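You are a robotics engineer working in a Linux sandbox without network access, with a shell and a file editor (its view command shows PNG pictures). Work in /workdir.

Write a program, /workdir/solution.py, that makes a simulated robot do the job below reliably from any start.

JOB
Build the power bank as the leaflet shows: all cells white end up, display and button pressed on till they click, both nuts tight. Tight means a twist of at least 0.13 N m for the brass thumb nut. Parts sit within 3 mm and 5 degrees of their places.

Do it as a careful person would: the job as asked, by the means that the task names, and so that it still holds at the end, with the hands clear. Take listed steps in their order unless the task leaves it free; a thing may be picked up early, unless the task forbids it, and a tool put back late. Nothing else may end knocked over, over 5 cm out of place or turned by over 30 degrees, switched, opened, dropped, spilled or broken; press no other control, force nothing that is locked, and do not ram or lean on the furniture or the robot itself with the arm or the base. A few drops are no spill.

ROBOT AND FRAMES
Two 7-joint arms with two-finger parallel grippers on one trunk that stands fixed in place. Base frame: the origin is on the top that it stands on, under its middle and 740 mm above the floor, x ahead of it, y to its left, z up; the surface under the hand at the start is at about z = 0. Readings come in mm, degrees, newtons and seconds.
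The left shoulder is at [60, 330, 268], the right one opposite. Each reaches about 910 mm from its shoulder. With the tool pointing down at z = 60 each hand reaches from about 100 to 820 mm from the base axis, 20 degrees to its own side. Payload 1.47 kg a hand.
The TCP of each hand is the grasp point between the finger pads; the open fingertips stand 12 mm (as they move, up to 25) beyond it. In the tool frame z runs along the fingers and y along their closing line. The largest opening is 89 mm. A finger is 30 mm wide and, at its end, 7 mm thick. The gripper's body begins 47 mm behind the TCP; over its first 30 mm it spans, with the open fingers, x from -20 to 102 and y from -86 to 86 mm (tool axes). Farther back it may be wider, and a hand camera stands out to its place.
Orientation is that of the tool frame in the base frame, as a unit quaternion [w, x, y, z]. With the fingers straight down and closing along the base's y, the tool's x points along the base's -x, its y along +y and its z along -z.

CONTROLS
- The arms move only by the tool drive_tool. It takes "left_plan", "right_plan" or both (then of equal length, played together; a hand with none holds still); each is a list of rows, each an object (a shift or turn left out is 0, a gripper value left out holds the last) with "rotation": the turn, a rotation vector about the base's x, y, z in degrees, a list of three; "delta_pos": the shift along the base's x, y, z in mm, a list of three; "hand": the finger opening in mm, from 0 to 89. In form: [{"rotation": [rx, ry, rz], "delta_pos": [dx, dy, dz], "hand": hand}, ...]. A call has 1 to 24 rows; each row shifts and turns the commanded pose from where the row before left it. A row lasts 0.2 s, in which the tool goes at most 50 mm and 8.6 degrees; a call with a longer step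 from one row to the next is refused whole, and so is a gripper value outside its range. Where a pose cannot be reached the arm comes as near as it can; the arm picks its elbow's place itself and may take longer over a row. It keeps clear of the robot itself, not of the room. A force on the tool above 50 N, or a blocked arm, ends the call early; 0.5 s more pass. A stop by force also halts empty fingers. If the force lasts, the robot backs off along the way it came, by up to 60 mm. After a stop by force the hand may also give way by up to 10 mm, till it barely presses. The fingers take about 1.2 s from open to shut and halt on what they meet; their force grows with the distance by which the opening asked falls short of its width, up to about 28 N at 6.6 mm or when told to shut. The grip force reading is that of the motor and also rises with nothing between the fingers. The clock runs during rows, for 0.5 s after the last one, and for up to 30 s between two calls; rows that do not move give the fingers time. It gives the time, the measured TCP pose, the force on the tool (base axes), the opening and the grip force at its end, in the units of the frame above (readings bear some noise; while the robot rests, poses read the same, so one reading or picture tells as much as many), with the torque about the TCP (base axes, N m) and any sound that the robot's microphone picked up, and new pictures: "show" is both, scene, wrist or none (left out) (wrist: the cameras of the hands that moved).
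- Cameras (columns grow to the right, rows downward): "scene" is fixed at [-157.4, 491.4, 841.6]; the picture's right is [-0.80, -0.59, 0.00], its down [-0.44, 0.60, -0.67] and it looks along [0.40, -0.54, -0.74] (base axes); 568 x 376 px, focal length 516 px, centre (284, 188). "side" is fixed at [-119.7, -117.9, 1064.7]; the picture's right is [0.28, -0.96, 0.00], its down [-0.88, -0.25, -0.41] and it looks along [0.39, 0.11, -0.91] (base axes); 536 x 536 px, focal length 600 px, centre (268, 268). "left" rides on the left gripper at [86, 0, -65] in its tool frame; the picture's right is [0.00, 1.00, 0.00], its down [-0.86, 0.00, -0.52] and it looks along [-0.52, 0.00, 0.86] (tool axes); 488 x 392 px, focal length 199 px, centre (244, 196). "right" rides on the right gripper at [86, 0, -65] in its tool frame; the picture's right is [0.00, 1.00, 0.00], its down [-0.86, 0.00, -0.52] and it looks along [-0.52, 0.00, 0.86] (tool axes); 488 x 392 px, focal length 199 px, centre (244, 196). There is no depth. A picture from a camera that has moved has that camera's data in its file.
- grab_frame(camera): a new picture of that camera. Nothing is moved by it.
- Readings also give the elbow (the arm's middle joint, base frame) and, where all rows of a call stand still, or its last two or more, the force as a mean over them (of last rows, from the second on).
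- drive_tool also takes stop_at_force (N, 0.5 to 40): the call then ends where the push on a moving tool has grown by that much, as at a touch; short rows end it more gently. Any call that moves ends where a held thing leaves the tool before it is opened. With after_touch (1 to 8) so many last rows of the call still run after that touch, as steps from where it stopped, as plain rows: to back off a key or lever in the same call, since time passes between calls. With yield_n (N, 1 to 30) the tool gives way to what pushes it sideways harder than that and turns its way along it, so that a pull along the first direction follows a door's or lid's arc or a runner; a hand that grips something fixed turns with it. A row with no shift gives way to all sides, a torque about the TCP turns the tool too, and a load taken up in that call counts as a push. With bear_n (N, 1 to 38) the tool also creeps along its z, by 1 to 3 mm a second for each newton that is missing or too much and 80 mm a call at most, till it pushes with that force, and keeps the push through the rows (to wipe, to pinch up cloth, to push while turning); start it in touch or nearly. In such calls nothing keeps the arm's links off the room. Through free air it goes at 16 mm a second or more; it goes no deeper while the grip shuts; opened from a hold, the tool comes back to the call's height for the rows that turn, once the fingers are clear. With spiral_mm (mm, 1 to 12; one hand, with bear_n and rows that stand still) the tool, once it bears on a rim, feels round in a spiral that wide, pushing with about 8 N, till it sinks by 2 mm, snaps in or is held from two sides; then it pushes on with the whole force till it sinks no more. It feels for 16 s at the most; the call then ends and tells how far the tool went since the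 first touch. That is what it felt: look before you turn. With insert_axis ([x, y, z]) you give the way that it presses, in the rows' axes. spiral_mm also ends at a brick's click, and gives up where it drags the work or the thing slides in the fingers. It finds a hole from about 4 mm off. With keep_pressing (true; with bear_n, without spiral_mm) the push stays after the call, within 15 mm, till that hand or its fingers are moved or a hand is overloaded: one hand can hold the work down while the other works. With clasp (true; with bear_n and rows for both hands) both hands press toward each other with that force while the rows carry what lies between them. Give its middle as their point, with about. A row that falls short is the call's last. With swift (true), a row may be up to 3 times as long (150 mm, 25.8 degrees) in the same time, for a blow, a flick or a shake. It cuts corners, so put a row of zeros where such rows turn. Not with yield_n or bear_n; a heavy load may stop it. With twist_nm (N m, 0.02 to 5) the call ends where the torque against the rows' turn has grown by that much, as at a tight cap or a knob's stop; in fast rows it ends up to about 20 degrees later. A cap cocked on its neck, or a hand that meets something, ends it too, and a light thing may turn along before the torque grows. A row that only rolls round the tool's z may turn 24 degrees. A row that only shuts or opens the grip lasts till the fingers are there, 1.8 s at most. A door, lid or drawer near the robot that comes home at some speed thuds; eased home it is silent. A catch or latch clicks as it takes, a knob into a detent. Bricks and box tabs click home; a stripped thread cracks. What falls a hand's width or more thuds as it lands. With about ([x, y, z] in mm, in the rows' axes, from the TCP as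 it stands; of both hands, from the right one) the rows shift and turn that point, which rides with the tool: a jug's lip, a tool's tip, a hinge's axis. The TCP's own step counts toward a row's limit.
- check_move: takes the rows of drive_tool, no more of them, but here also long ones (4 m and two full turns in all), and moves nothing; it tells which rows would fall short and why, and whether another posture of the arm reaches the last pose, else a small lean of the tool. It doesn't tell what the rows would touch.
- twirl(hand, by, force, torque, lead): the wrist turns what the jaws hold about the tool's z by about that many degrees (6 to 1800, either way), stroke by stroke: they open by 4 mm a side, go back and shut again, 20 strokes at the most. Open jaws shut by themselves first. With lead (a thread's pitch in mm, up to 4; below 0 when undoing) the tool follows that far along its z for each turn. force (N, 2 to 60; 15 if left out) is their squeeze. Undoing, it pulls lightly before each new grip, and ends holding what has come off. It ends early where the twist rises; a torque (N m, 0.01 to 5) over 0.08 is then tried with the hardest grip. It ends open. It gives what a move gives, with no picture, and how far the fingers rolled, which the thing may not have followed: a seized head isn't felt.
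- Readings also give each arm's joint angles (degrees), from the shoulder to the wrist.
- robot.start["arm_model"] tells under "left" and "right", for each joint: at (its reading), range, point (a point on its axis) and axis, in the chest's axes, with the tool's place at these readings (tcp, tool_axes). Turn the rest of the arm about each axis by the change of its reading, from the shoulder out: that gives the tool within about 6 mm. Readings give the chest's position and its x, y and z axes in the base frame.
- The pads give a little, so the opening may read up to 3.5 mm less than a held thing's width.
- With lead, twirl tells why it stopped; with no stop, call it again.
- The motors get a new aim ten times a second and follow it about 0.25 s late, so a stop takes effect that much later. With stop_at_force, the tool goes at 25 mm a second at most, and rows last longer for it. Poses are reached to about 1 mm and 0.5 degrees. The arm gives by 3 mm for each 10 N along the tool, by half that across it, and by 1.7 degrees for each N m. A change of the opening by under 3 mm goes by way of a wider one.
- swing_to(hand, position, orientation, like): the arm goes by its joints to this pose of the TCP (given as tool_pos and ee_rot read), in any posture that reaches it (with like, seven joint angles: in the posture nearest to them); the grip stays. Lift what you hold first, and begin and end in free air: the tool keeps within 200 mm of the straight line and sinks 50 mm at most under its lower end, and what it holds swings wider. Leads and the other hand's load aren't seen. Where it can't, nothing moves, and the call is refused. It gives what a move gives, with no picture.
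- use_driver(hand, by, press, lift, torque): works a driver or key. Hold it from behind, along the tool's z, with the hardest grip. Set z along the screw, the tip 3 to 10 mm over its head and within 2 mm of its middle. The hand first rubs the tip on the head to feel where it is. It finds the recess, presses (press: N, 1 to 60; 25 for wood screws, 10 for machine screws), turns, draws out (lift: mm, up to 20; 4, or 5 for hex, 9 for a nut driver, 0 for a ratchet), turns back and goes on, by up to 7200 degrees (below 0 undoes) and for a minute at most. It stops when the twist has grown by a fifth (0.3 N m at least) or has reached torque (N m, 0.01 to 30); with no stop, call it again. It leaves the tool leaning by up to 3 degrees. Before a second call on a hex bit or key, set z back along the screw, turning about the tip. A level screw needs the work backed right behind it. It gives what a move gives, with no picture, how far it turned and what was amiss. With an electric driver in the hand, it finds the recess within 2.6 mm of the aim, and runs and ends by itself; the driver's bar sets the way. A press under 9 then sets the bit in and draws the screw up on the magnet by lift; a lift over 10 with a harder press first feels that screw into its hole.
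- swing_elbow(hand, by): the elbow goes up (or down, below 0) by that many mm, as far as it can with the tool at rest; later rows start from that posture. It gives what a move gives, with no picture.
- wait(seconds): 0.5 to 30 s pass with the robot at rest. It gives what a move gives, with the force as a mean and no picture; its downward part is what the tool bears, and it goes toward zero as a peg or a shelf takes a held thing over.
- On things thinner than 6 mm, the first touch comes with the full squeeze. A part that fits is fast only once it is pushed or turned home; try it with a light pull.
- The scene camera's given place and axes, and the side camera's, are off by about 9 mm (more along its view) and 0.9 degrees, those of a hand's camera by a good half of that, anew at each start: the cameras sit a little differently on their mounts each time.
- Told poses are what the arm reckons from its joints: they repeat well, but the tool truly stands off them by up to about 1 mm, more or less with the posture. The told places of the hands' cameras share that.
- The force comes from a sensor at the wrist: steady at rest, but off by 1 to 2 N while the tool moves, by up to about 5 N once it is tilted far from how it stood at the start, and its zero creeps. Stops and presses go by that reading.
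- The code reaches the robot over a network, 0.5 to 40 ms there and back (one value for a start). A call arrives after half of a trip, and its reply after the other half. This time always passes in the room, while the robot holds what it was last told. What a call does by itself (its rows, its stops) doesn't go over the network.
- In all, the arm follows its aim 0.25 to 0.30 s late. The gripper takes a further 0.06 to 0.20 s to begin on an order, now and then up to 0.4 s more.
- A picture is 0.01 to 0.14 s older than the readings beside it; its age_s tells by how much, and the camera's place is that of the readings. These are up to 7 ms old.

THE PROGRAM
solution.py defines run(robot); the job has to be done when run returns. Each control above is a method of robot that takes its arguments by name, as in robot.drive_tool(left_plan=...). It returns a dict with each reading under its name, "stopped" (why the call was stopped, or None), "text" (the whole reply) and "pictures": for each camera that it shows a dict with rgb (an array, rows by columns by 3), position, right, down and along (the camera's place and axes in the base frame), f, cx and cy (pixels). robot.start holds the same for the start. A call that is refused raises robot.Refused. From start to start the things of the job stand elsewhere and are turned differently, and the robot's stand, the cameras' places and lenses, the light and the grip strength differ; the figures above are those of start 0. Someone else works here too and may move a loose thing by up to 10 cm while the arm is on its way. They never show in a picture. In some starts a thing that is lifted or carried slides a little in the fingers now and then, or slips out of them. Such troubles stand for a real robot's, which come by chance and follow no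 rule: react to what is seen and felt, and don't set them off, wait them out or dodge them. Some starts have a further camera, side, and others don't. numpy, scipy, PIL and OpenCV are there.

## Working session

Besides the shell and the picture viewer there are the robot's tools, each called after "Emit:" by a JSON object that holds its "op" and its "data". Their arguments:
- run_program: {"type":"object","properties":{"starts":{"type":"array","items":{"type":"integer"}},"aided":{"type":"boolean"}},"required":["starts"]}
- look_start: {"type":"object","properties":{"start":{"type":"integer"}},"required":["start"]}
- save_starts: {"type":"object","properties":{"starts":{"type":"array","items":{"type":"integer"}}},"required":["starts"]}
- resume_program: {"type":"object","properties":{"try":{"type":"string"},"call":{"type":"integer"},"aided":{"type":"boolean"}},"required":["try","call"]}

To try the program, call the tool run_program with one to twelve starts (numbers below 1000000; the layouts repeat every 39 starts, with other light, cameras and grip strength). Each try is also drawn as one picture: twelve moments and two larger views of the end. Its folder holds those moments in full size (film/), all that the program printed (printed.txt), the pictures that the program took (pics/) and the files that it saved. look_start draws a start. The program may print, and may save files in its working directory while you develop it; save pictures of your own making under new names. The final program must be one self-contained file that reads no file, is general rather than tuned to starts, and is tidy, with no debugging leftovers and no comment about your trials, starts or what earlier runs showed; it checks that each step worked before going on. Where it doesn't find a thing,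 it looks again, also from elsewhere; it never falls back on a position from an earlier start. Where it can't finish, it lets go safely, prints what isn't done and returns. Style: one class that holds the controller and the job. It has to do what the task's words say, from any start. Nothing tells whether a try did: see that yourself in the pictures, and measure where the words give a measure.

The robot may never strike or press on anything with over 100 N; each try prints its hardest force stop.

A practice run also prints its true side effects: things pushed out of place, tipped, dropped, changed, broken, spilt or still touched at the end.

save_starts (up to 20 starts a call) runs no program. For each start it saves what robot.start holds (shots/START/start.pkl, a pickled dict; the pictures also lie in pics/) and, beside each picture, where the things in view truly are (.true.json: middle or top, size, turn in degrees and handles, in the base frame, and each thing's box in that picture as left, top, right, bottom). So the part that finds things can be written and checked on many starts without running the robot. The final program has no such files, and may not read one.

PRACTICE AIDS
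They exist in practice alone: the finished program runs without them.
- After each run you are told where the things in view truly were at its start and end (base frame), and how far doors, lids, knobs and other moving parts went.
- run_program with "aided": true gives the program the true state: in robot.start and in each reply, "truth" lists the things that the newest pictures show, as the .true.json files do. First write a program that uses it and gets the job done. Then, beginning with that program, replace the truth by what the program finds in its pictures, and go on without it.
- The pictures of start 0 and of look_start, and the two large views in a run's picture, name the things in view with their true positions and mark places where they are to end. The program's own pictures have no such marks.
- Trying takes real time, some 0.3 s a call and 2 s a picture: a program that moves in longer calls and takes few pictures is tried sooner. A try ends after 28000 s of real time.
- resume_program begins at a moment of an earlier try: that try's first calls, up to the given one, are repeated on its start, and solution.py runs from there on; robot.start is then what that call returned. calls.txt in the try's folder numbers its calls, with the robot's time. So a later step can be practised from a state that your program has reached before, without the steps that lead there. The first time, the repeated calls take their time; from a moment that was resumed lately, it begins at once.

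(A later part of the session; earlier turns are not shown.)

```bash
cd /workdir; cat src/40_finding.py
```

```text
# ----------------------------------------------------------------------------------------------
# Finding things by their colours
# ----------------------------------------------------------------------------------------------

MAP_STEP = 2.0
# Colour, range of hue (degrees round grey in log red/green and log blue/green), least saturation.
HUES = ((BROWN, -80, -35, 0.3), (NAVY, 100, 130, 0.35), (PURPLE, 42, 88, 0.55), (RED, -22, 15, 0.9),
        (ORANGE, -61, -28, 1.1), (BRASS, -105, -61, 1.0), (GREEN, -170, -122, 0.55))


def colours_of(view):
    """Names the colour of each pixel. The blue table serves as the reference for cast and brightness."""
    logs = np.log(cv2.GaussianBlur(view.image, (0, 0), 0.5) + 0.002)
    chroma, brightness = logs[..., [0, 2]] - logs[..., [1]], logs.mean(2)
    blue, some = np.array([-0.75, 0.57]), chroma[::4, ::4].reshape(-1, 2)
    for tolerance in (0.5, 0.25, 0.2):
        near = np.linalg.norm(some - blue, axis=1) < tolerance
        blue = np.median(some[near], 0) if near.sum() > 100 else blue
    table = np.linalg.norm(chroma - blue, axis=2) < 0.27
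    share = cv2.blur(table.astype(np.float32), (41, 41))
    usual = np.median(brightness[table]) if table.any() else brightness.mean()
    brightness -= (cv2.blur(brightness * table, (41, 41)) + 0.02 * usual) / (share + 0.02)
    tint = chroma - blue - (0.73, -0.6)
    hue, saturation = np.degrees(np.arctan2(tint[..., 1], tint[..., 0])), np.linalg.norm(tint, axis=2)
    colours = np.full(hue.shape, OTHER, np.uint8)
    colours[(saturation < 0.38) & (brightness < 0.55)] = DARK
    colours[table] = BLUE
    for colour, low, high, least in HUES:
        colours[(hue > low) & (hue < high) & (saturation > least) & ~table] = colour
    colours[(saturation < 0.45) & (brightness > 0.65)] = WHITE
    rows, columns = np.mgrid[1:hue.shape[0]:3, 1:hue.shape[1]:3]
    rays = np.stack([columns - view.centre[0], rows - view.centre[1], np.full(rows.shape, view.focus)], -1)
    rays = rays @ view.pose[:3, :3].T
    ends = view.pose[:3, 3] + rays * (view.pose[2, 3] / np.maximum(-rays[..., 2:], 20))
    covered = cv2.dilate(hidden(view.pose[:3, 3], ends, view.blinds).astype(np.uint8), np.ones((2, 2)))
    colours[cv2.resize(covered, hue.shape[::-1], interpolation=cv2.INTER_NEAREST) > 0] = UNSEEN
    return colours


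def sharpness(camera, points):
    """How well a camera sees level patches at the points; 1 from straight above at 300 mm."""
    rays = camera[:3, 3] - points
    span = np.linalg.norm(rays, axis=-1)
    return (300 / span) ** 2 * np.maximum(rays[..., 2] / span, 0) ** 3


def map_points(area, z=0.0):
    """The points of a map of the area (least x, least y, greatest x, greatest y), by x and y."""
    x, y = np.meshgrid(np.arange(area[0], area[2], MAP_STEP), np.arange(area[1], area[3], MAP_STEP), indexing="ij")
    return np.stack([x, y, np.full(x.shape, z)], -1).astype(np.float32)


def colour_map(view, points):
    pixels, inside = project(view, points)
    return cv2.remap(view.colours, pixels.astype(np.float32), None, cv2.INTER_NEAREST) * inside


def colour_shares(views, points, *groups):
    """For each group of colours, how far the views agree that the points have one of them."""
    total, shares = 1e-4, [0.0] * len(groups)
    for view in views:
        colours = colour_map(view, points)
        weight = (colours != UNSEEN) * np.minimum(sharpness(view.pose, points), 2) ** 2
        total = total + weight
        shares = [share + weight * np.isin(colours, group) for share, group in zip(shares, groups)]
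    return [(share / total).astype(np.float32) for share in shares]


def colour_matches(kind, views, area, most):
    """Level poses at which the kind's top has its colour and stands out from what is round it."""
    points = map_points(area, kind.height + 5 * kind.leans)
    own, ground = colour_shares(views, points, WHITE if kind is CELL else kind.colour, [BLUE, BROWN, PURPLE])
    reach = int(np.hypot(kind.length, kind.width) / 2 / MAP_STEP) + 6
    patch = map_points((-reach * MAP_STEP,) * 2 + ((reach + 0.5) * MAP_STEP,) * 2)
    beyond = np.linalg.norm(patch, axis=2) - kind.length / 2
    around = (beyond > 2) & (beyond < 12)
    if kind is CELL:
        ground, around = 2 * colour_shares(views, points - (0, 0, 20), [PURPLE])[0], beyond < 3
    best, best_yaw = np.zeros(own.shape), np.zeros(own.shape)
    for yaw in np.arange(0, 180, 4 if kind.length > 50 else 10) if kind.turns else [0]:
        depth = depth_outside(placed(turn(z=yaw), [prism(kind.length, kind.width, -99, 99, kind.radius)])[0], patch)
        inner, outer = (depth < (-2 if kind is CELL else 0)) & (depth > -9), (depth > 1.5) & (depth < 8)
        if kind in (CASE, DISPLAY):
            inner, outer = (depth < 0) & (depth > -2.7), outer | (depth < -4) & (depth > -10)
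        score = cv2.filter2D(own, -1, inner / inner.sum() - 0.8 * outer / outer.sum(), borderType=cv2.BORDER_CONSTANT)
        best_yaw[score > best] = yaw
        best = np.maximum(best, score)
    best *= np.minimum(1, 2.5 * cv2.filter2D(ground, -1, around / around.sum()))
    matches = []
    while len(matches) < most and best.max() > 0.15:
        peak = np.unravel_index(best.argmax(), best.shape)
        matches.append((shift(*points[peak][:2]) @ turn(z=best_yaw[peak]), best[peak]))
        best[np.linalg.norm(points - points[peak], axis=2) < max(14, kind.width)] = 0
    return matches


def best_views(views, point, count):
    """The views that show the point best."""
    seeing = [view for view in views if colour_map(view, point[None, None])[0, 0] != UNSEEN]
    return sorted(seeing, key=lambda view: -sharpness(view.pose, point))[:count]


def share_seen(thing, view, blinds):
    """How much of a thing lies in the picture and is not hidden."""
    points = apply(thing.pose, thing.kind.edges["point"])
    return (project(view, points)[1] & ~hidden(view.pose[:3, 3], points, view.blinds + blinds)).mean()


def purple_only(view):
    """The view with a picture of how purple things are, which shading does not change."""
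    ratio = view.image[..., [0, 2]].min(2) / (view.image[..., 1] + 0.005)
    return SimpleNamespace(**{**vars(view), "image": np.clip(ratio - 0.5, 0, 1.2)[..., None].repeat(3, 2)})


def fit_lying(kind, pose, views, off=3.0, blinds=()):
    """Fits a thing that lies on the table, or on a stand, within about off mm of the pose."""
    if kind is FALLEN_CELL:
        spread = off, off, off * (len(views) > 1) + 0.01, 0.01, off * (len(views) > 1) + 0.01, off
        pose, support, amount = fit(kind.edges, pose, [purple_only(view) for view in views], spread, blinds)
        ground = [z for z in (0, RACK.height) if abs(pose[2, 3] - z) < 4 and tilt_of(pose) < 7]
        return level(pose, ground[0]) if ground else pose, support, amount
    if kind.leans:
        return fit(kind.edges, pose, views, (off, off, off, 2 * off, off, off), blinds)
    spread = off, off, 0.4, 0.01, 0.01, off if kind.turns else 0.01
    pose, support, amount = fit(kind.edges, pose, views, spread, blinds)
    return level(pose), support, amount


def find(kind, views, area, most=None):
    """The things of a kind that the views show in the area, the most certain first."""
    found = []
    for pose, match in colour_matches(kind, views, area, most or kind.count + (5 if kind.colour == DARK else 3)):
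        near = best_views(views, pose[:3, 3] + (0, 0, kind.height), 5 if kind is FALLEN_CELL else 3)
        if not near:
            continue
        starts = [pose @ turn(z=yaw) for yaw in ((0, 180) if kind.turns == 1 else (0,))]
        if kind.leans:
            starts = [p @ shift(z=z) @ turn(x=roll) for p in starts for z, roll in ((1, 0), (8, 0), (6, 12), (6, -12))]
        if kind is FALLEN_CELL:
            starts = [pose @ shift(z=z) @ turn(y=pitch) for z, pitch in ((0, 0), (16, 0), (9, 16), (9, -16))]
        pose = max((fit_lying(kind, start, near) for start in starts), key=lambda result: result[1])[0]
        pose, support, _ = fit_lying(kind, pose, near, 1.5)
        found.append(SimpleNamespace(kind=kind, pose=pose, support=support, match=match, failed=[]))
    return sorted(found, key=lambda thing: -thing.support * np.sqrt(thing.match))


def white_end(fallen, views, blinds):
    """How strongly the views tell that a fallen cell's white end lies toward its +x (above 0) or its -x.

    The white end is a pale ring round a darker pole; the other end is bare metal, which mirrors the table."""
    angles, evidence = np.radians(np.arange(0, 360, 30)), 0.0
    circles = np.array([1, 5.2])[:, None, None] * np.c_[0 * angles, np.cos(angles), np.sin(angles)]
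    for end in (1, -1):
        face = apply(fallen.pose, circles + (end * CELL.height / 2, 0, CELL.radius))
        for view in views:
            ray = view.pose[:3, 3] - face.mean((0, 1))
            facing = end * ray @ fallen.pose[:3, 0] / np.linalg.norm(ray)
            if facing > 0.35 and colour_map(view, face).all() and not hidden(view.pose[:3, 3], face, blinds).any():
                table = np.median(view.image[view.colours == BLUE], 0)
                pole, ring = np.log(np.maximum(sample(view.image, project(view, face)[0]).mean(1), 1e-3) / table)
                whiteness = ring[1] - pole[1] + min(ring[0] - ring[2], 0.8) - 0.4
                evidence += end * np.clip(whiteness, -1, 1) * facing * (300 / np.linalg.norm(ray)) ** 2
    return evidence


def is_sure(thing):
    if thing.kind is FALLEN_CELL:
        return thing.support > 0.3 and thing.match > 0.68
    least = {LID.name: 0.49, CELL.name: 0.29, RACK.name: 0.22, TRAY.name: 0.2}.get(thing.kind.name, 0.37)
    return thing.support * np.sqrt(thing.match) > least


def overlap(thing, other):
    """Whether two things would have to stand in the same place; cells do stand in the rack."""
    if {thing.kind.part.name, other.kind.part.name} == {RACK.name, CELL.name}:
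        return False
    small, large = sorted((thing, other), key=lambda entry: entry.kind.length)
    outline = placed(level(large.pose), [prism(large.kind.length, large.kind.width, -999, 999, large.kind.radius)])[0]
    return depth_outside(outline, small.pose[:3, 3]) < small.kind.width / 2 - 4


def room_from(views):
    """The walls where the blue table is seen to end, and the leaflets that lean against the back one."""
    points = map_points((-100, -1100, 900, 500))
    blue, paper = colour_shares(views, points, [BLUE], [WHITE, DARK])
    table = points[cv2.erode((blue > 0.4).astype(np.uint8), np.ones((9, 9)), borderValue=0) > 0]
    right, back = table[:, 1].min() - 8, table[:, 0].max() + 8
    room = [prism(4000, 200, 0, 2000, y=right - 100), prism(200, 4000, 0, 2000, x=back + 100)]
    front = np.roll(paper, -2, 0) * np.roll(blue, 2, 0) * (points[..., 0] > 400) * (points[..., 0] < back - 100)
    line = map_points((-30, -212, 31, 213))
    yaws = np.arange(-7, 7.1, 0.5)
    bands = [np.abs(line[..., 0] + line[..., 1] * np.radians(yaw)) < 3 for yaw in yaws]
    scores = np.array([cv2.filter2D(front, -1, band / band.sum(), borderType=cv2.BORDER_CONSTANT) for band in bands])
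    if scores.max() < 0.3:
        return room + leaflet(shift(back - 230, right), 3000)
    scores[..., np.argmax(scores.max((0, 1)) > 0.6 * scores.max()) + 120:] = 0
    yaw, row, column = np.unravel_index(scores.argmax(), scores.shape)
    middle = shift(*points[row, column]) @ turn(z=yaws[yaw])
    end = shift(*middle[:2, 3]) @ shift(y=220)
    bare = MAP_STEP * np.argmin(np.r_[blue[row + 20, column + 118:] > 0.4, False])
    return (room + leaflet(middle @ shift(-3, -220), 440)
            + leaflet(end @ shift(40), 1000) + leaflet(end @ shift(-20, bare), 1000))


def leaflet(corner, width):
    return placed(corner @ turn(y=30.5), [prism(200, width, 0, 310, x=100, y=width / 2)])


# ----------------------------------------------------------------------------------------------
# Where the cameras sit on the hands
# ----------------------------------------------------------------------------------------------

def finger_edges():
    """The outline of the open fingers as their own camera sees it, in the tool frame."""
    lines = (((-14.4, 44.4, -23), (0, 0, 28), (0, -1, 0)), ((-11, 44.4, 10.2), (22, 0, 0), (0, -1, 0)),
             ((15.4, 46.9, 9.9), (0, 4, 0), (0, 0, 1)), ((16, 51.45, -3), (0, 0, 12), (0, 1, 0)))
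    return np.array([((start + np.multiply(span, share)) * side, np.multiply(span, side) / 8, (1, 0, -1),
                      np.multiply(outward, side), True, -1)
                     for start, span, outward in lines for side in ((1, 1, 1), (1, -1, 1))
                     for share in np.linspace(0, 1, 8)], EDGE)


FINGER_EDGES = finger_edges()


def mount_by_fingers(picture):
    """The camera's pose in the tool frame, from where the open fingers show in its picture."""
    view = view_of(picture, NOMINAL_MOUNT)
    starts = [NOMINAL_MOUNT @ shift(*offset) @ inverse(NOMINAL_MOUNT)
              for offset in grid((-7, 0, 7), (-7, 0, 7), (-18, -9, 0, 9, 18))]
    tool = max((fit(FINGER_EDGES, start, [view], (3, 3, 3, 0.1, 0.1, 0.1)) for start in starts),
               key=lambda result: result[1])[0]
    return inverse(fit(FINGER_EDGES, tool, [view], (1, 1, 1, 0.3, 0.3, 0.3))[0]) @ NOMINAL_MOUNT


def carried_over(pose):
    """Turns a small shift and turn in a pose's own axes into one in the axes that it is given in."""
    result = np.kron(np.eye(2), pose[:3, :3])
    result[:3, 3:] = np.radians(np.cross(np.eye(3), pose[:3, 3]) @ pose[:3, :3])
    return result


def adjust_mounts(mounts, views, things):
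    """Refines both cameras' mounts together with the poses of things that stand level on the table."""
    spread = np.r_[np.tile((2, 2, 2, 0.3, 0.3, 0.3), 2), np.tile((3, 3, 0.05, 0.01, 0.01, 3), len(things))]
    for tolerance in (4, 3, 2, 1.5, 1, 1, 1):
        normal, pull = np.diag(spread ** -2.0), np.zeros(len(spread))
        for view in views:
            view.pose = view.tool @ mounts[view.hand]
            bare = SimpleNamespace(**{**vars(view), "blinds": []})
            sights = [(k, thing.kind.edges, thing.pose, view) for k, thing in enumerate(things)]
            for k, edges, pose, seen_in in sights + [(None, FINGER_EDGES, view.tool, bare)]:
                motion, weights, strength = look_across(edges, pose, seen_in, 6)
                misses, trust = nearest_edges(strength, tolerance)
                rows, first = np.zeros((len(motion), len(spread))), 6 * HANDS.index(view.hand)
                rows[:, first:first + 6] = -motion @ carried_over(inverse(pose) @ view.pose)
                if k is not None:
                    rows[:, 12 + 6 * k:18 + 6 * k] = motion
                normal += rows.T * weights * trust @ rows
                pull += rows.T * weights * trust @ misses
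        changes = np.linalg.solve(normal, pull).reshape(-1, 6)
        mounts.update({hand: nudged(mounts[hand], change) for hand, change in zip(HANDS, changes)})
        for thing, change in zip(things, changes[2:]):
            thing.pose = level(nudged(thing.pose, change), 0)
    for view in views:
        view.pose = view.tool @ mounts[view.hand]
```

```bash
cd /workdir; cat src/50_motion.py
```

```text
# ----------------------------------------------------------------------------------------------
# The controller and the job
# ----------------------------------------------------------------------------------------------

CLEAR_HEIGHT = 125.0  # Above this the hand passes over everything that stands on the table.
NUT_TORQUE = 0.17
NUT_PITCH = 0.7
ATTEMPTS = 10
EASY_COST = 8.0
SEARCH_OFFSETS = ((0, 0), (0, 0), (2, 0), (-2, 0), (0, 1.5), (0, -1.5))
RISES = np.array([6, 14, 25, 40, 60, 85, 120])
ASIDE = ((-45, 45, 0), (-45, -45, 0), (-45, 0, 0), (0, 50, 0), (0, -50, 0))
PARKED = np.array([150, 14, 10, 8, 0, 40, 0.0])
VIA_RANGE = np.array([(-165, -40, -95, 40, -165, -80, -165), (165, 35, 95, 170, 165, 150, 165)])
CLUTTER = prism(4000, 4000, -100, CLEAR_HEIGHT - 10)
LOW_CLUTTER = prism(4000, 4000, -100, 50)


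class PowerBankBuilder:
    """Steps that go wrong raise RuntimeError; the step is then taken up again from what is seen."""

    def __init__(self, robot):
        self.robot = robot
        self.readings = dict(robot.start)
        chest = np.array(robot.start["chest position"])
        self.arms = {hand: arm_from(robot.start["arm_model"][hand], chest) for hand in HANDS}
        self.aims = {hand: self.tool(hand) for hand in HANDS}
        self.parked = {hand: arm_state(self.arms[hand], PARKED)[1][0] for hand in HANDS}
        self.loads = {hand: None for hand in HANDS}
        self.mounts = {hand: mount_by_fingers(robot.start["pictures"][hand]) for hand in HANDS}
        self.random = np.random.default_rng(0)
        self.room = []
        self.things = []
        self.overview = []
        self.built = []
        self.vacated = []
        self.heard = ""

    # ------------------------------------------------------------------ readings and plain moves

    def call(self, control, **arguments):
        reply = getattr(self.robot, control)(**arguments)
        self.readings.update({key: value for key, value in reply.items() if key.startswith(HANDS)})
        self.heard += str(reply.get("heard", ""))
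        return reply

    def tool(self, hand):
        w, x, y, z = self.readings[hand + "_ee_rot"]
        pose = shift(*self.readings[hand + "_tool_pos"])
        pose[:3, :3] = Rotation.from_quat([x, y, z, w]).as_matrix()
        return pose

    def joints(self, hand):
        return np.array(self.readings[hand + "_joint angles"], float)

    def width(self, hand):
        return self.readings[hand + "_gripper_width"]

    def force(self, hand):
        return np.array(self.readings[hand + "_ft_force"])

    def drive(self, hand, poses, opening=None, **options):
        """Takes the commanded pose through the given ones; returns why it stopped early, if it did."""
        for first in range(0, len(poses), 24):
            line, rows = [self.aims[hand]] + poses[first:first + 24], []
            for start, end in zip(line, line[1:]):
                delta, rotation = step_between(start, end)
                rows.append({"delta_pos": delta.tolist(), "rotation": rotation.tolist()})
            if opening is not None:
                rows[0]["hand"] = float(opening)
            stopped = self.call("drive_tool", **{hand + "_plan": rows}, **options)["stopped"]
            self.aims[hand] = line[-1]
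            if stopped:
                self.aims[hand] = self.tool(hand)
                if "left the tool" in stopped and self.loads[hand]:
                    self.loads[hand].slipped = True
                if "row's line" in stopped:
                    dense = [p for a, b in zip(line, line[1:]) for p in [a] + poses_between(a, b, 0.1, 1)]
                    self.aims[hand] = min(dense, key=lambda pose: distance(pose, self.tool(hand)))
                return stopped
        return None

    def move(self, hand, target, mm=45.0):
        """A straight move through free air."""
        for _ in range(2):
            stopped = self.drive(hand, poses_between(self.aims[hand], target, mm, 8))
            if stopped:
                raise RuntimeError(stopped)
            if distance(self.tool(hand), target) < 4:
                return
            self.aims[hand] = self.tool(hand)
        raise RuntimeError("the hand fell short of its aim")

    def settle(self, hand, target, point):
        """The arm stops up to a millimetre off. Comes down anew until a point of the tool is where it belongs."""
        aim = target
        for attempt in range(6):
            away = shift(*self.random.uniform((-1, -1, 5), (1, 1, 11))) @ aim
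            stopped = self.drive(hand, poses_between(self.aims[hand], away, 15, 4) + [away, aim, aim, aim])
            if stopped:
                raise RuntimeError(stopped)
            miss = (apply(target, [point]) - apply(self.tool(hand), [point]))[0] * (1, 1, 0)
            trace("miss", miss[:2])
            if np.linalg.norm(miss) < 0.3 + 0.06 * attempt:
                return
            aim = shift(*(0.3 * miss)) @ aim

    def feel(self, hand, delta, force, mm):
        """Shifts the hand in rows of so many mm until the push on it has grown by the force; tells if it did."""
        target = shift(*delta) @ self.aims[hand]
        stopped = self.drive(hand, poses_between(self.aims[hand], target, mm, 8), stop_at_force=force)
        if stopped and "as much as was asked" not in stopped:
            raise RuntimeError(stopped)
        return bool(stopped)

    def ease_down(self, hand, force):
        """Presses down for a second while the hand gives way sideways, so that chamfers centre what it holds."""
        stopped = self.drive(hand, [self.aims[hand]] * 5, bear_n=force, yield_n=1)
        self.aims[hand] = self.tool(hand)
        if stopped:
            raise RuntimeError(stopped)

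    def can_move(self, hand, *targets):
        """Asks the robot whether it can take the hand through these poses on straight lines."""
        rows = []
        for start, end in zip((self.aims[hand],) + targets, targets):
            delta, rotation = step_between(start, end)
            rows += [{"delta_pos": (delta / 6).tolist(), "rotation": (rotation / 6).tolist()}] * 6
        return "fall short" not in self.call("check_move", **{hand + "_plan": rows})["text"]

    def creep(self, hand, target):
        """A slow straight move among the things, which ends at any touch."""
        if self.drive(hand, poses_between(self.aims[hand], target, 5, 4), stop_at_force=4):
            raise RuntimeError("the hand met something on its way")

    def set_opening(self, hand, opening):
        self.drive(hand, [self.aims[hand]], opening)

    def swing(self, hand, posture, target=None):
        target = arm_state(self.arms[hand], posture)[0][0] if target is None else target
        x, y, z, w = Rotation.from_matrix(target[:3, :3]).as_quat().tolist()
        stopped = self.call("swing_to", hand=hand, position=target[:3, 3].tolist(), orientation=[w, x, y, z],
                            like=posture.tolist())["stopped"]
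        self.aims[hand] = self.tool(hand) if stopped else target
        if stopped:
            raise RuntimeError(stopped)

    # ------------------------------------------------------------------ keeping clear

    def shape(self, hand):
        return hand_shape(self.width(hand), self.loads[hand])

    def foot(self, hand):
        return placed(shift(*self.arms[hand].foot), ARM_FOOT)

    def posts(self):
        return CAMERA_POST + self.foot("left") + self.foot("right")

    def feet(self):
        """The balls round both arms' feet that the robot keeps its hands out of."""
        return np.concatenate([FOOT_HULL[:, :3] + arm.foot for arm in self.arms.values()]), np.tile(FOOT_HULL[:, 3], 2)

    def has_room(self, tool):
        """Whether the open gripper at that pose is well clear of the walls and the posts."""
        shape = hand_shape(89)
        return gap_to(self.room + self.posts(), apply(tool, shape.centres), shape.radii) > 20

    def arm_gaps(self, hand, postures, shape):
        """For each posture, how much more than the least safe gap arm and hand have to the room and the robot."""
        other = HANDS[hand == "left"]
        tools, centres = arm_state(self.arms[hand], postures)

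        def links(chosen):
            return centres[:, chosen], ARM_RADII[chosen]

        hull = apply(tools, shape.hull[:, :3]), shape.hull[:, 3]
        bulk = apply(tools, shape.bulk[:, :3]), shape.bulk[:, 3]
        wrist = links(ARM_BALLS[:, 3] > 780)
        parked = self.parked[other][ARM_LINKS > 1], ARM_RADII[ARM_LINKS > 1]
        by_feet = gap_between(*hull, *self.feet())  # Known only roughly: the robot has the last word.
        things = self.others(None) + [LOW_CLUTTER] if gap_to([CLUTTER], *links(ARM_LINKS < 7)).min() < 15 else []
        return np.minimum.reduce([
            gap_to(self.room, centres, ARM_RADII, 60.0) - 10,
            gap_to(things, *links(ARM_LINKS < 7), 60.0) - 10,
            gap_to(CAMERA_POST, centres, ARM_RADII),
            gap_to(self.foot(other), centres, ARM_RADII, 60.0) - 22,
            gap_between(centres, ARM_RADII, self.parked[other], ARM_RADII) - 22,
            gap_between(*wrist, *self.feet()) - 5,
            gap_between(*wrist, *links((ARM_LINKS == 2) | (ARM_LINKS == 3))) - 5,
            np.maximum(by_feet - 2, (by_feet + 11) / 4),
            gap_between(*hull, *links((ARM_LINKS == 2) | (ARM_LINKS == 3))) - 5,
            gap_between(*hull, *parked) - 5,
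            gap_between(*bulk, *links((ARM_LINKS < 6) & (ARM_BALLS[:, 3] < 800))) - 12])

    def travel_gaps(self, hand, postures, shape):
        """For each posture the smallest gap of arm and hand on a way above the things on the table."""
        other = HANDS[hand == "left"]
        tools, centres = arm_state(self.arms[hand], postures)
        hand_centres = apply(tools, shape.centres)
        solids = self.room + self.posts() + [CLUTTER]
        gap = np.minimum.reduce([self.arm_gaps(hand, postures, shape), gap_to(solids, hand_centres, shape.radii),
                                 gap_to([CLUTTER], centres, ARM_RADII) + 12])
        other_tool, other_centres = arm_state(self.arms[other], self.joints(other))
        other_centres = np.concatenate([other_centres[0], apply(other_tool[0], [(0, 0, -40), (20, 0, -100)])])
        other_radii = np.r_[ARM_RADII, 95, 100]
        coarse = (shape.radii > 5) | (np.arange(len(shape.radii)) % 4 == 0)
        return np.minimum(gap, gap_between(np.concatenate([centres, hand_centres[:, coarse]], 1),
                                           np.r_[ARM_RADII, shape.radii[coarse]], other_centres, other_radii))

    def route(self, hand, goal, direct):
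        """Postures that lead to the goal by clear, straight joint moves, or None."""
        arm, start, shape = self.arms[hand], self.joints(hand), self.shape(hand)
        ends = np.array([start, goal])
        end_gaps = self.travel_gaps(hand, ends, shape)
        if end_gaps[1] < 0:
            return None

        def clear(a, b):
            line = joint_line(a, b)
            away = np.abs(line[:, None] - ends)[..., :6].max(-1)
            needed = np.minimum(12.0, (np.minimum(end_gaps, 12) - 2 + 0.25 * np.maximum(away - 6, 0)).min(1))
            places = arm_state(arm, line)[0][:, :3, 3]
            chord = np.linspace(places[0], places[-1], len(places))
            return (np.linalg.norm(places - chord, axis=1).max() < 170
                    and places[:, 2].min() > min(places[0, 2], places[-1, 2]) - 40
                    and (self.travel_gaps(hand, line, shape) >= needed).all())

        if direct and clear(start, goal):
            return [goal]
        trees = [[[start]], [[goal]]]
        for attempt in range(400):
            sample = start + (goal - start) * self.random.uniform(size=7)
            sample += self.random.normal(size=7) * (12 + attempt / 6) * np.array([1, 1, 1, 1, 0.5, 1, 0])
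            sample[[1, 3]] -= self.random.uniform(0, 20), self.random.uniform(0, 30)
            sample = np.clip(sample, *VIA_RANGE)
            if sample[5] < -10 and abs(sample[4]) < 90 or self.travel_gaps(hand, sample, shape)[0] < 12:
                continue
            joined = []
            for tree in trees:
                nearest = sorted(tree, key=lambda path: np.abs(path[-1] - sample).sum() + 100 * len(path))[:2]
                path = next((path for path in nearest if clear(path[-1], sample)), None)
                if path:
                    tree.append(path + [sample])
                    joined.append(path)
            if len(joined) == 2:
                way, short = joined[0] + [sample] + joined[1][::-1], [0]
                while short[-1] < len(way) - 1:
                    short.append(next(k for k in range(len(way) - 1 - (short == [0]), short[-1], -1)
                                      if k == short[-1] + 1 or clear(way[short[-1]], way[k])))
                return [way[k] for k in short[1:]]
        return None

    def is_parked(self, hand):
        return np.abs(PARKED - self.joints(hand))[:6].max() < 20

    def park(self, hand):
        """Stands the arm upright, out of the other one's way."""
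        if not self.is_parked(hand):
            self.follow_route(hand, np.r_[PARKED[:6], self.joints(hand)[6].clip(-150, 150)])

    def follow_route(self, hand, posture, target=None):
        """Swings along a route, and plans anew where the robot refuses a move or takes another posture than asked."""
        direct, last_moves = True, 0
        for _ in range(14):
            way = self.route(hand, posture, direct)
            if way is None or last_moves > 4:
                break
            try:
                for via in way[:-1]:
                    self.swing(hand, via)
                    if np.abs(self.joints(hand) - via).max() > 15:
                        break
                else:
                    last_moves += 1
                    return self.swing(hand, posture, target)
            except self.robot.Refused:
                direct = False
        raise RuntimeError("no clear way for the %s arm" % hand)

    def travel(self, hand, posture, target, opening=None):
        """Brings the hand to a pose above the things on the table, in the given posture."""
        self.park(HANDS[hand == "left"])
        if opening is not None and abs(opening - self.width(hand)) > 1.5:
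            self.set_opening(hand, opening)
        self.follow_route(hand, posture, target)

    def best_posture(self, hand, poses, shape, near=None):
        """The cost and the posture of the arm at the first pose from which it best follows them all."""
        arm = self.arms[hand]
        near = self.joints(hand) if near is None else near
        resting = near[3] < 20
        near = np.r_[30, 0, 0, 100, 0, 90, near[6]] if resting else near
        if any(np.linalg.norm(apply(pose, [(0, 0, -250)]) - arm.points[1]) > 740 for pose in poses):
            return np.inf, None
        postures = current = postures_for(arm, poses[0], near)
        if not len(postures):
            return np.inf, None
        gap, room = self.arm_gaps(hand, current, shape) - 5, joint_room(arm, current)
        for pose in [p for a, b in zip(poses, poses[1:]) for p in poses_between(a, b, 55, 15)]:
            if gap.max() < 2:
                return np.inf, None
            current, reached = solve_joints(arm, pose, current, 3)
            gap = np.minimum(gap, np.where(reached, self.arm_gaps(hand, current, shape), -1))
            room = np.minimum(room, joint_room(arm, current))
        stretch = np.maximum(0, 55 - np.minimum(postures[:, 3], current[:, 3]))
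        cost = (np.abs(postures - near).max(1) / 60 + np.abs(postures[:, [2, 4]]).sum(1) / 90
                + np.maximum(0, 25 - gap) / 5 + 2 * np.maximum(0, 5 - gap) + np.maximum(0, 20 - room) / 4 + stretch / 8
                + 4 * (np.abs(postures[:, 4]) > 75) + resting)
        cost[(gap < 2) | (room < 3)] = np.inf
        return cost.min(), postures[cost.argmin()]
```

```bash
cd /workdir; cat src/60_seeing.py
```

```text
    # ------------------------------------------------------------------ seeing

    def view(self, hand, picture):
        axes = np.array([picture["right"], picture["down"], picture["along"]]).T
        tool, load = self.tool(hand), self.loads[hand]
        tool[:3, :3] = Rotation.from_matrix(axes @ NOMINAL_MOUNT[:3, :3].T).as_matrix()
        fingers = placed(tool, gripper_blinds(self.width(hand)))
        held = placed(tool @ load.in_hand, load.kind.solids) if load else []
        view = view_of(picture, tool @ self.mounts[hand], fingers + held + self.posts())
        view.hand, view.tool, view.fingers, view.colours = hand, tool, fingers, colours_of(view)
        return view

    def look(self, hand):
        self.call("wait", seconds=0.5)
        return self.view(hand, self.call("grab_frame", camera=hand)["pictures"][hand])

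    def look_from(self, hand, offsets):
        """A view from the first of these offsets, along the tool's level axes, that the arm can get to."""
        arm, home, shape = self.arms[hand], self.aims[hand], self.shape(hand)
        for offset in offsets:
            tool = shift(*(level(home)[:3, :3] @ offset)) @ home
            posture, reached = solve_joints(arm, tool, self.joints(hand), 6)
            if (reached[0] and joint_room(arm, posture)[0] > 4 and self.travel_gaps(hand, posture, shape)[0] > 5
                    and self.can_move(hand, tool)):
                self.move(hand, tool)
                break
        return self.look(hand)

    def table_area(self, centre=None, reach=0.0):
        """The part of the table that things can be on; with a centre, as much of it as lies within reach of that."""
        area = np.array([-60, self.room[0].pose[1, 3] + 100, self.room[1].pose[0, 3] - 100, 440])
        if centre is None:
            return area
        x, y = np.clip(centre[:2, 3], area[:2], area[2:])
        return np.clip([x - reach, y - reach, x + reach, y + reach], np.tile(area[:2], 2), np.tile(area[2:], 2))

    def look_round(self, area, thoroughness):
        """Takes pictures from above till each patch of the area is seen that well; gives them."""
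        patches = grid(np.arange(area[0] + 30, min(area[2], 640), 25), np.arange(area[1] + 30, area[3] - 30, 25), [10])
        patches = patches[gap_to(self.room + self.posts(), patches[:, None] + (0, 0, 50), np.zeros(1)) > 20]
        blank = SimpleNamespace(**vars(self.overview[0]))

        def worth(camera):
            blank.pose = camera
            pixels, inside = project(blank, patches)
            inside &= (pixels[:, 1] < 225) & ~hidden(camera[:3, 3], patches, self.posts() + self.room[2:])
            return inside * np.minimum(sharpness(camera, patches), 0.6)

        table = self.table_area()
        stations = [shift(x, y, 225) @ turn(z=yaw) @ DOWN for x, y, yaw in self.random.uniform(
            (max(80, area[0] - 60), max(table[1] + 90, area[1] - 60), 0),
            (min(560, area[2] + 120), min(table[3] - 60, area[3] + 60), 360), (400, 3))]
        stations = [tool for tool in stations if self.has_room(tool)]
        if not stations:
            return []
        worths = np.array([worth(tool @ NOMINAL_MOUNT) for tool in stations])
        needed, views = np.full(len(patches), thoroughness), []
        for hand in self.hands_at_work():
            own = patches[:, 1] > (-np.inf if hand == "right" else -150 if self.is_parked("right") else 60)
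            untried = np.ones(len(stations), bool)
            for _ in range(4 if hand == "left" else 10):
                gains = np.minimum(worths, needed * own).sum(1) * untried
                for k in [k for k in np.argsort(-gains)[:40] if gains[k] >= 5]:
                    untried[k] = False
                    if self.visit(hand, stations[k]):
                        views.append(self.look(hand))
                        needed = np.maximum(0, needed - worths[k])
                        break
                else:
                    break
        return views

    def visit(self, hand, station):
        """Brings the hand to a pose from which to look, if the arm gets there with ease; tells whether it did."""
        cost, posture = self.best_posture(hand, [station], hand_shape(89))
        try:
            if cost < 6:
                self.travel(hand, posture, station, None if self.loads[hand] else 89)
        except RuntimeError:
            return False
        return cost < 6

    def hands_at_work(self):
        """The hand that holds something, or else both, the one that is not parked first."""
        return [hand for hand in HANDS if self.loads[hand]] or sorted(HANDS, key=self.is_parked)

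    def missing(self, kind):
        held = [load for load in self.loads.values() if load]
        return kind.part.count - sum(thing.kind.part is kind.part for thing in self.things + self.built + held)

    def forget(self, thing):
        self.things = [other for other in self.things if other is not thing]

    def take_stock(self, views, kinds, area):
        """Adds to the known things those of the kinds that are still missing and that the views show."""
        found = [thing for kind in kinds if self.missing(kind) for thing in find(kind, views, area) if is_sure(thing)]
        for thing in sorted(found, key=lambda thing: -thing.support):
            if self.missing(thing.kind) and not any(overlap(thing, other) for other in self.things + self.built[:1]):
                trace("found", thing)
                self.things.append(thing)

    def survey(self):
        """Finds the room and the parts, and with them where exactly the cameras sit on the hands."""
        self.overview = [self.view(hand, self.robot.start["pictures"][hand]) for hand in HANDS]
        self.room = room_from(self.overview)
        for attempt in range(3):
            self.overview += self.look_round(self.table_area(), 0.55)
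            for _ in range(2):
                self.take_stock(self.overview, PARTS + (RACK, TRAY), self.table_area())
                adjust_mounts(self.mounts, self.overview,
                              [thing for thing in self.things if not thing.kind.leans and thing.kind in PARTS])
            self.room = room_from(self.overview)
            trace("survey", len(self.overview), [kind.name for kind in PARTS + (RACK, TRAY) if self.missing(kind)])
            if not any(self.missing(kind) for kind in PARTS):
                break
        for thing in self.things:
            near = best_views(self.overview, thing.pose[:3, 3] + (0, 0, thing.kind.height), 4)
            thing.pose = fit_lying(thing.kind, thing.pose, near, 1.5)[0]

    def search(self, kind, centre=None):
        """Looks for a part that is missing: round where it was last, or else all over the table."""
        area = self.table_area(centre, 160)
        trace("search", kind.name, area)
        views, count = self.look_round(area, 0.9), len(self.things)
        self.take_stock(views, [kind.part], area)
        if kind.part is CELL:
            self.take_stock(views, [FALLEN_CELL], area)
        for thing in self.things[count:]:
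            if thing.kind is FALLEN_CELL:
                self.find_white_end(thing, views)

    def find_white_end(self, fallen, views):
        """Turns a fallen cell's pose so that its x points to the white end, looking at its ends till that is plain."""
        evidence = white_end(fallen, views, self.others(fallen))
        stations = [level(fallen.pose, 0) @ turn(z=end + aside) @ shift(-back, 0, 185) @ turn(z=yaw) @ DOWN
                    for yaw, aside, back, end in grid((0, 50, -50), (0, 25, -25), (110, 150), (0, 180))]
        for hand in self.hands_at_work():
            for station in stations:
                if abs(evidence) < 0.5 and self.has_room(station) and self.visit(hand, station):
                    evidence += white_end(fallen, [self.look(hand)], self.others(fallen))
                    trace("white end", evidence)
        if evidence < 0:
            fallen.pose = fallen.pose @ turn(z=180)

    def watch(self, view):
        """Looks anew for the parts near the hand that the view does not show in their places."""
        moved = []
        for thing in self.things:
            blinds = self.others(thing)
            if (thing.kind.part in PARTS and np.linalg.norm((thing.pose - view.tool)[:2, 3]) < 200
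                    and share_seen(thing, view, blinds) > 0.4
                    and fit_lying(thing.kind, thing.pose, [view], 1.5, blinds)[1] < 0.32):
                moved.append(thing)
        if moved:
            self.rise(view.hand)
            for thing in moved:
                self.forget(thing)
            for thing in moved:
                self.search(thing.kind, thing.pose)
            raise RuntimeError("the %s is not where it was" % moved[0].kind.name)

    def refit(self, thing, views, off):
        """Corrects a loose thing's pose from new views."""
        pose, support, amount = fit_lying(thing.kind, thing.pose, views, off, self.others(thing))
        trace("refit", thing, pose, support, amount)
        if support > 0.36 and amount > 12:
            thing.pose = pose
        self.watch(views[-1])

    def refit_load(self, hand, view, doubt=0.25):
        """Corrects how the part sits in the fingers. It has slid in them if that fits the view better by doubt."""
        load, view = self.loads[hand], SimpleNamespace(**{**vars(view), "blinds": view.fingers})
        yaw = 0.5 if load.kind.turns else 0.01
        firm, slid = (fit(load.kind.edges, view.tool @ load.gripped, [view], spread)
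                      for spread in ((0.8, 0.3, 0.4, 0.4, 0.8, yaw), (4, 0.3, 4, 0.5, 6, yaw)))
        pose, support, amount = slid if slid[1] > firm[1] + doubt else firm
        trace("load", load, inverse(view.tool) @ pose, support, amount)
        trace("slid", pose is slid[0], firm[1], slid[1], view.tool @ load.gripped, slid[0])
        load.in_hand = inverse(view.tool) @ pose

    def move_assembly(self, pose):
        for part in self.built:
            part.pose = level(pose, 0) @ part.seat

    def fit_assembly(self, parts, views, off):
        """Fits these of the built parts to the views; gives the base's pose and how well they bear it out."""
        edges = np.concatenate([placed_edges(part.seat, part.kind.edges) for part in parts])
        pose, support, amount = fit(edges, self.built[0].pose, views, (off, off, 0.4, 0.01, 0.01, 0.7 * off),
                                    self.others(None))
        trace("assembly", self.built[0], pose, support, amount)
        return level(pose), support if amount > 30 else None

    def sight_assembly(self, views):
        """Corrects the assembly's pose from new views, and looks for it if the newest one does not show it there."""
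        home = self.built[0].pose
        self.move_assembly(self.fit_assembly(self.built, views, 2)[0])
        support = self.fit_assembly(self.built, views[-1:], 0.5)[1]
        if support is None or support > 0.28:
            return self.watch(views[-1])
        self.rise(views[-1].hand)
        area = self.table_area(home, 180)
        views = self.look_round(area, 1.3)
        outline = SimpleNamespace(**{**vars(BASE), "colour": SOLID_COLOURS})
        best = 0.3, home
        for start in [home] + [pose for pose, _ in colour_matches(outline, views, area, 6)] if views else []:
            self.move_assembly(start @ turn(z=180 * (start[:3, 0] @ home[:3, 0] < 0)))
            self.move_assembly(self.fit_assembly(self.built, views, 4)[0])
            pose, support = self.fit_assembly(self.built, views, 1.5)
            best = max(best, (support or 0, pose), key=lambda entry: entry[0])
        self.move_assembly(best[1])
        raise RuntimeError("the power bank is not where it was")

    def is_seated(self, kind, seat, view):
        """Whether the view shows a part of the kind in that seat."""
        self.move_assembly(self.fit_assembly(self.built, [view], 1.5)[0])
        blinds = self.solids(part for part in self.built if part.seat is not seat)
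        pose, support, amount = fit(kind.edges, self.built[0].pose @ seat, [view], (1, 1, 2, 0.5, 0.5, 0.5), blinds)
        trace("seated", SimpleNamespace(kind=kind, pose=self.built[0].pose @ seat), pose, support, amount)
        return support > 0.4
```

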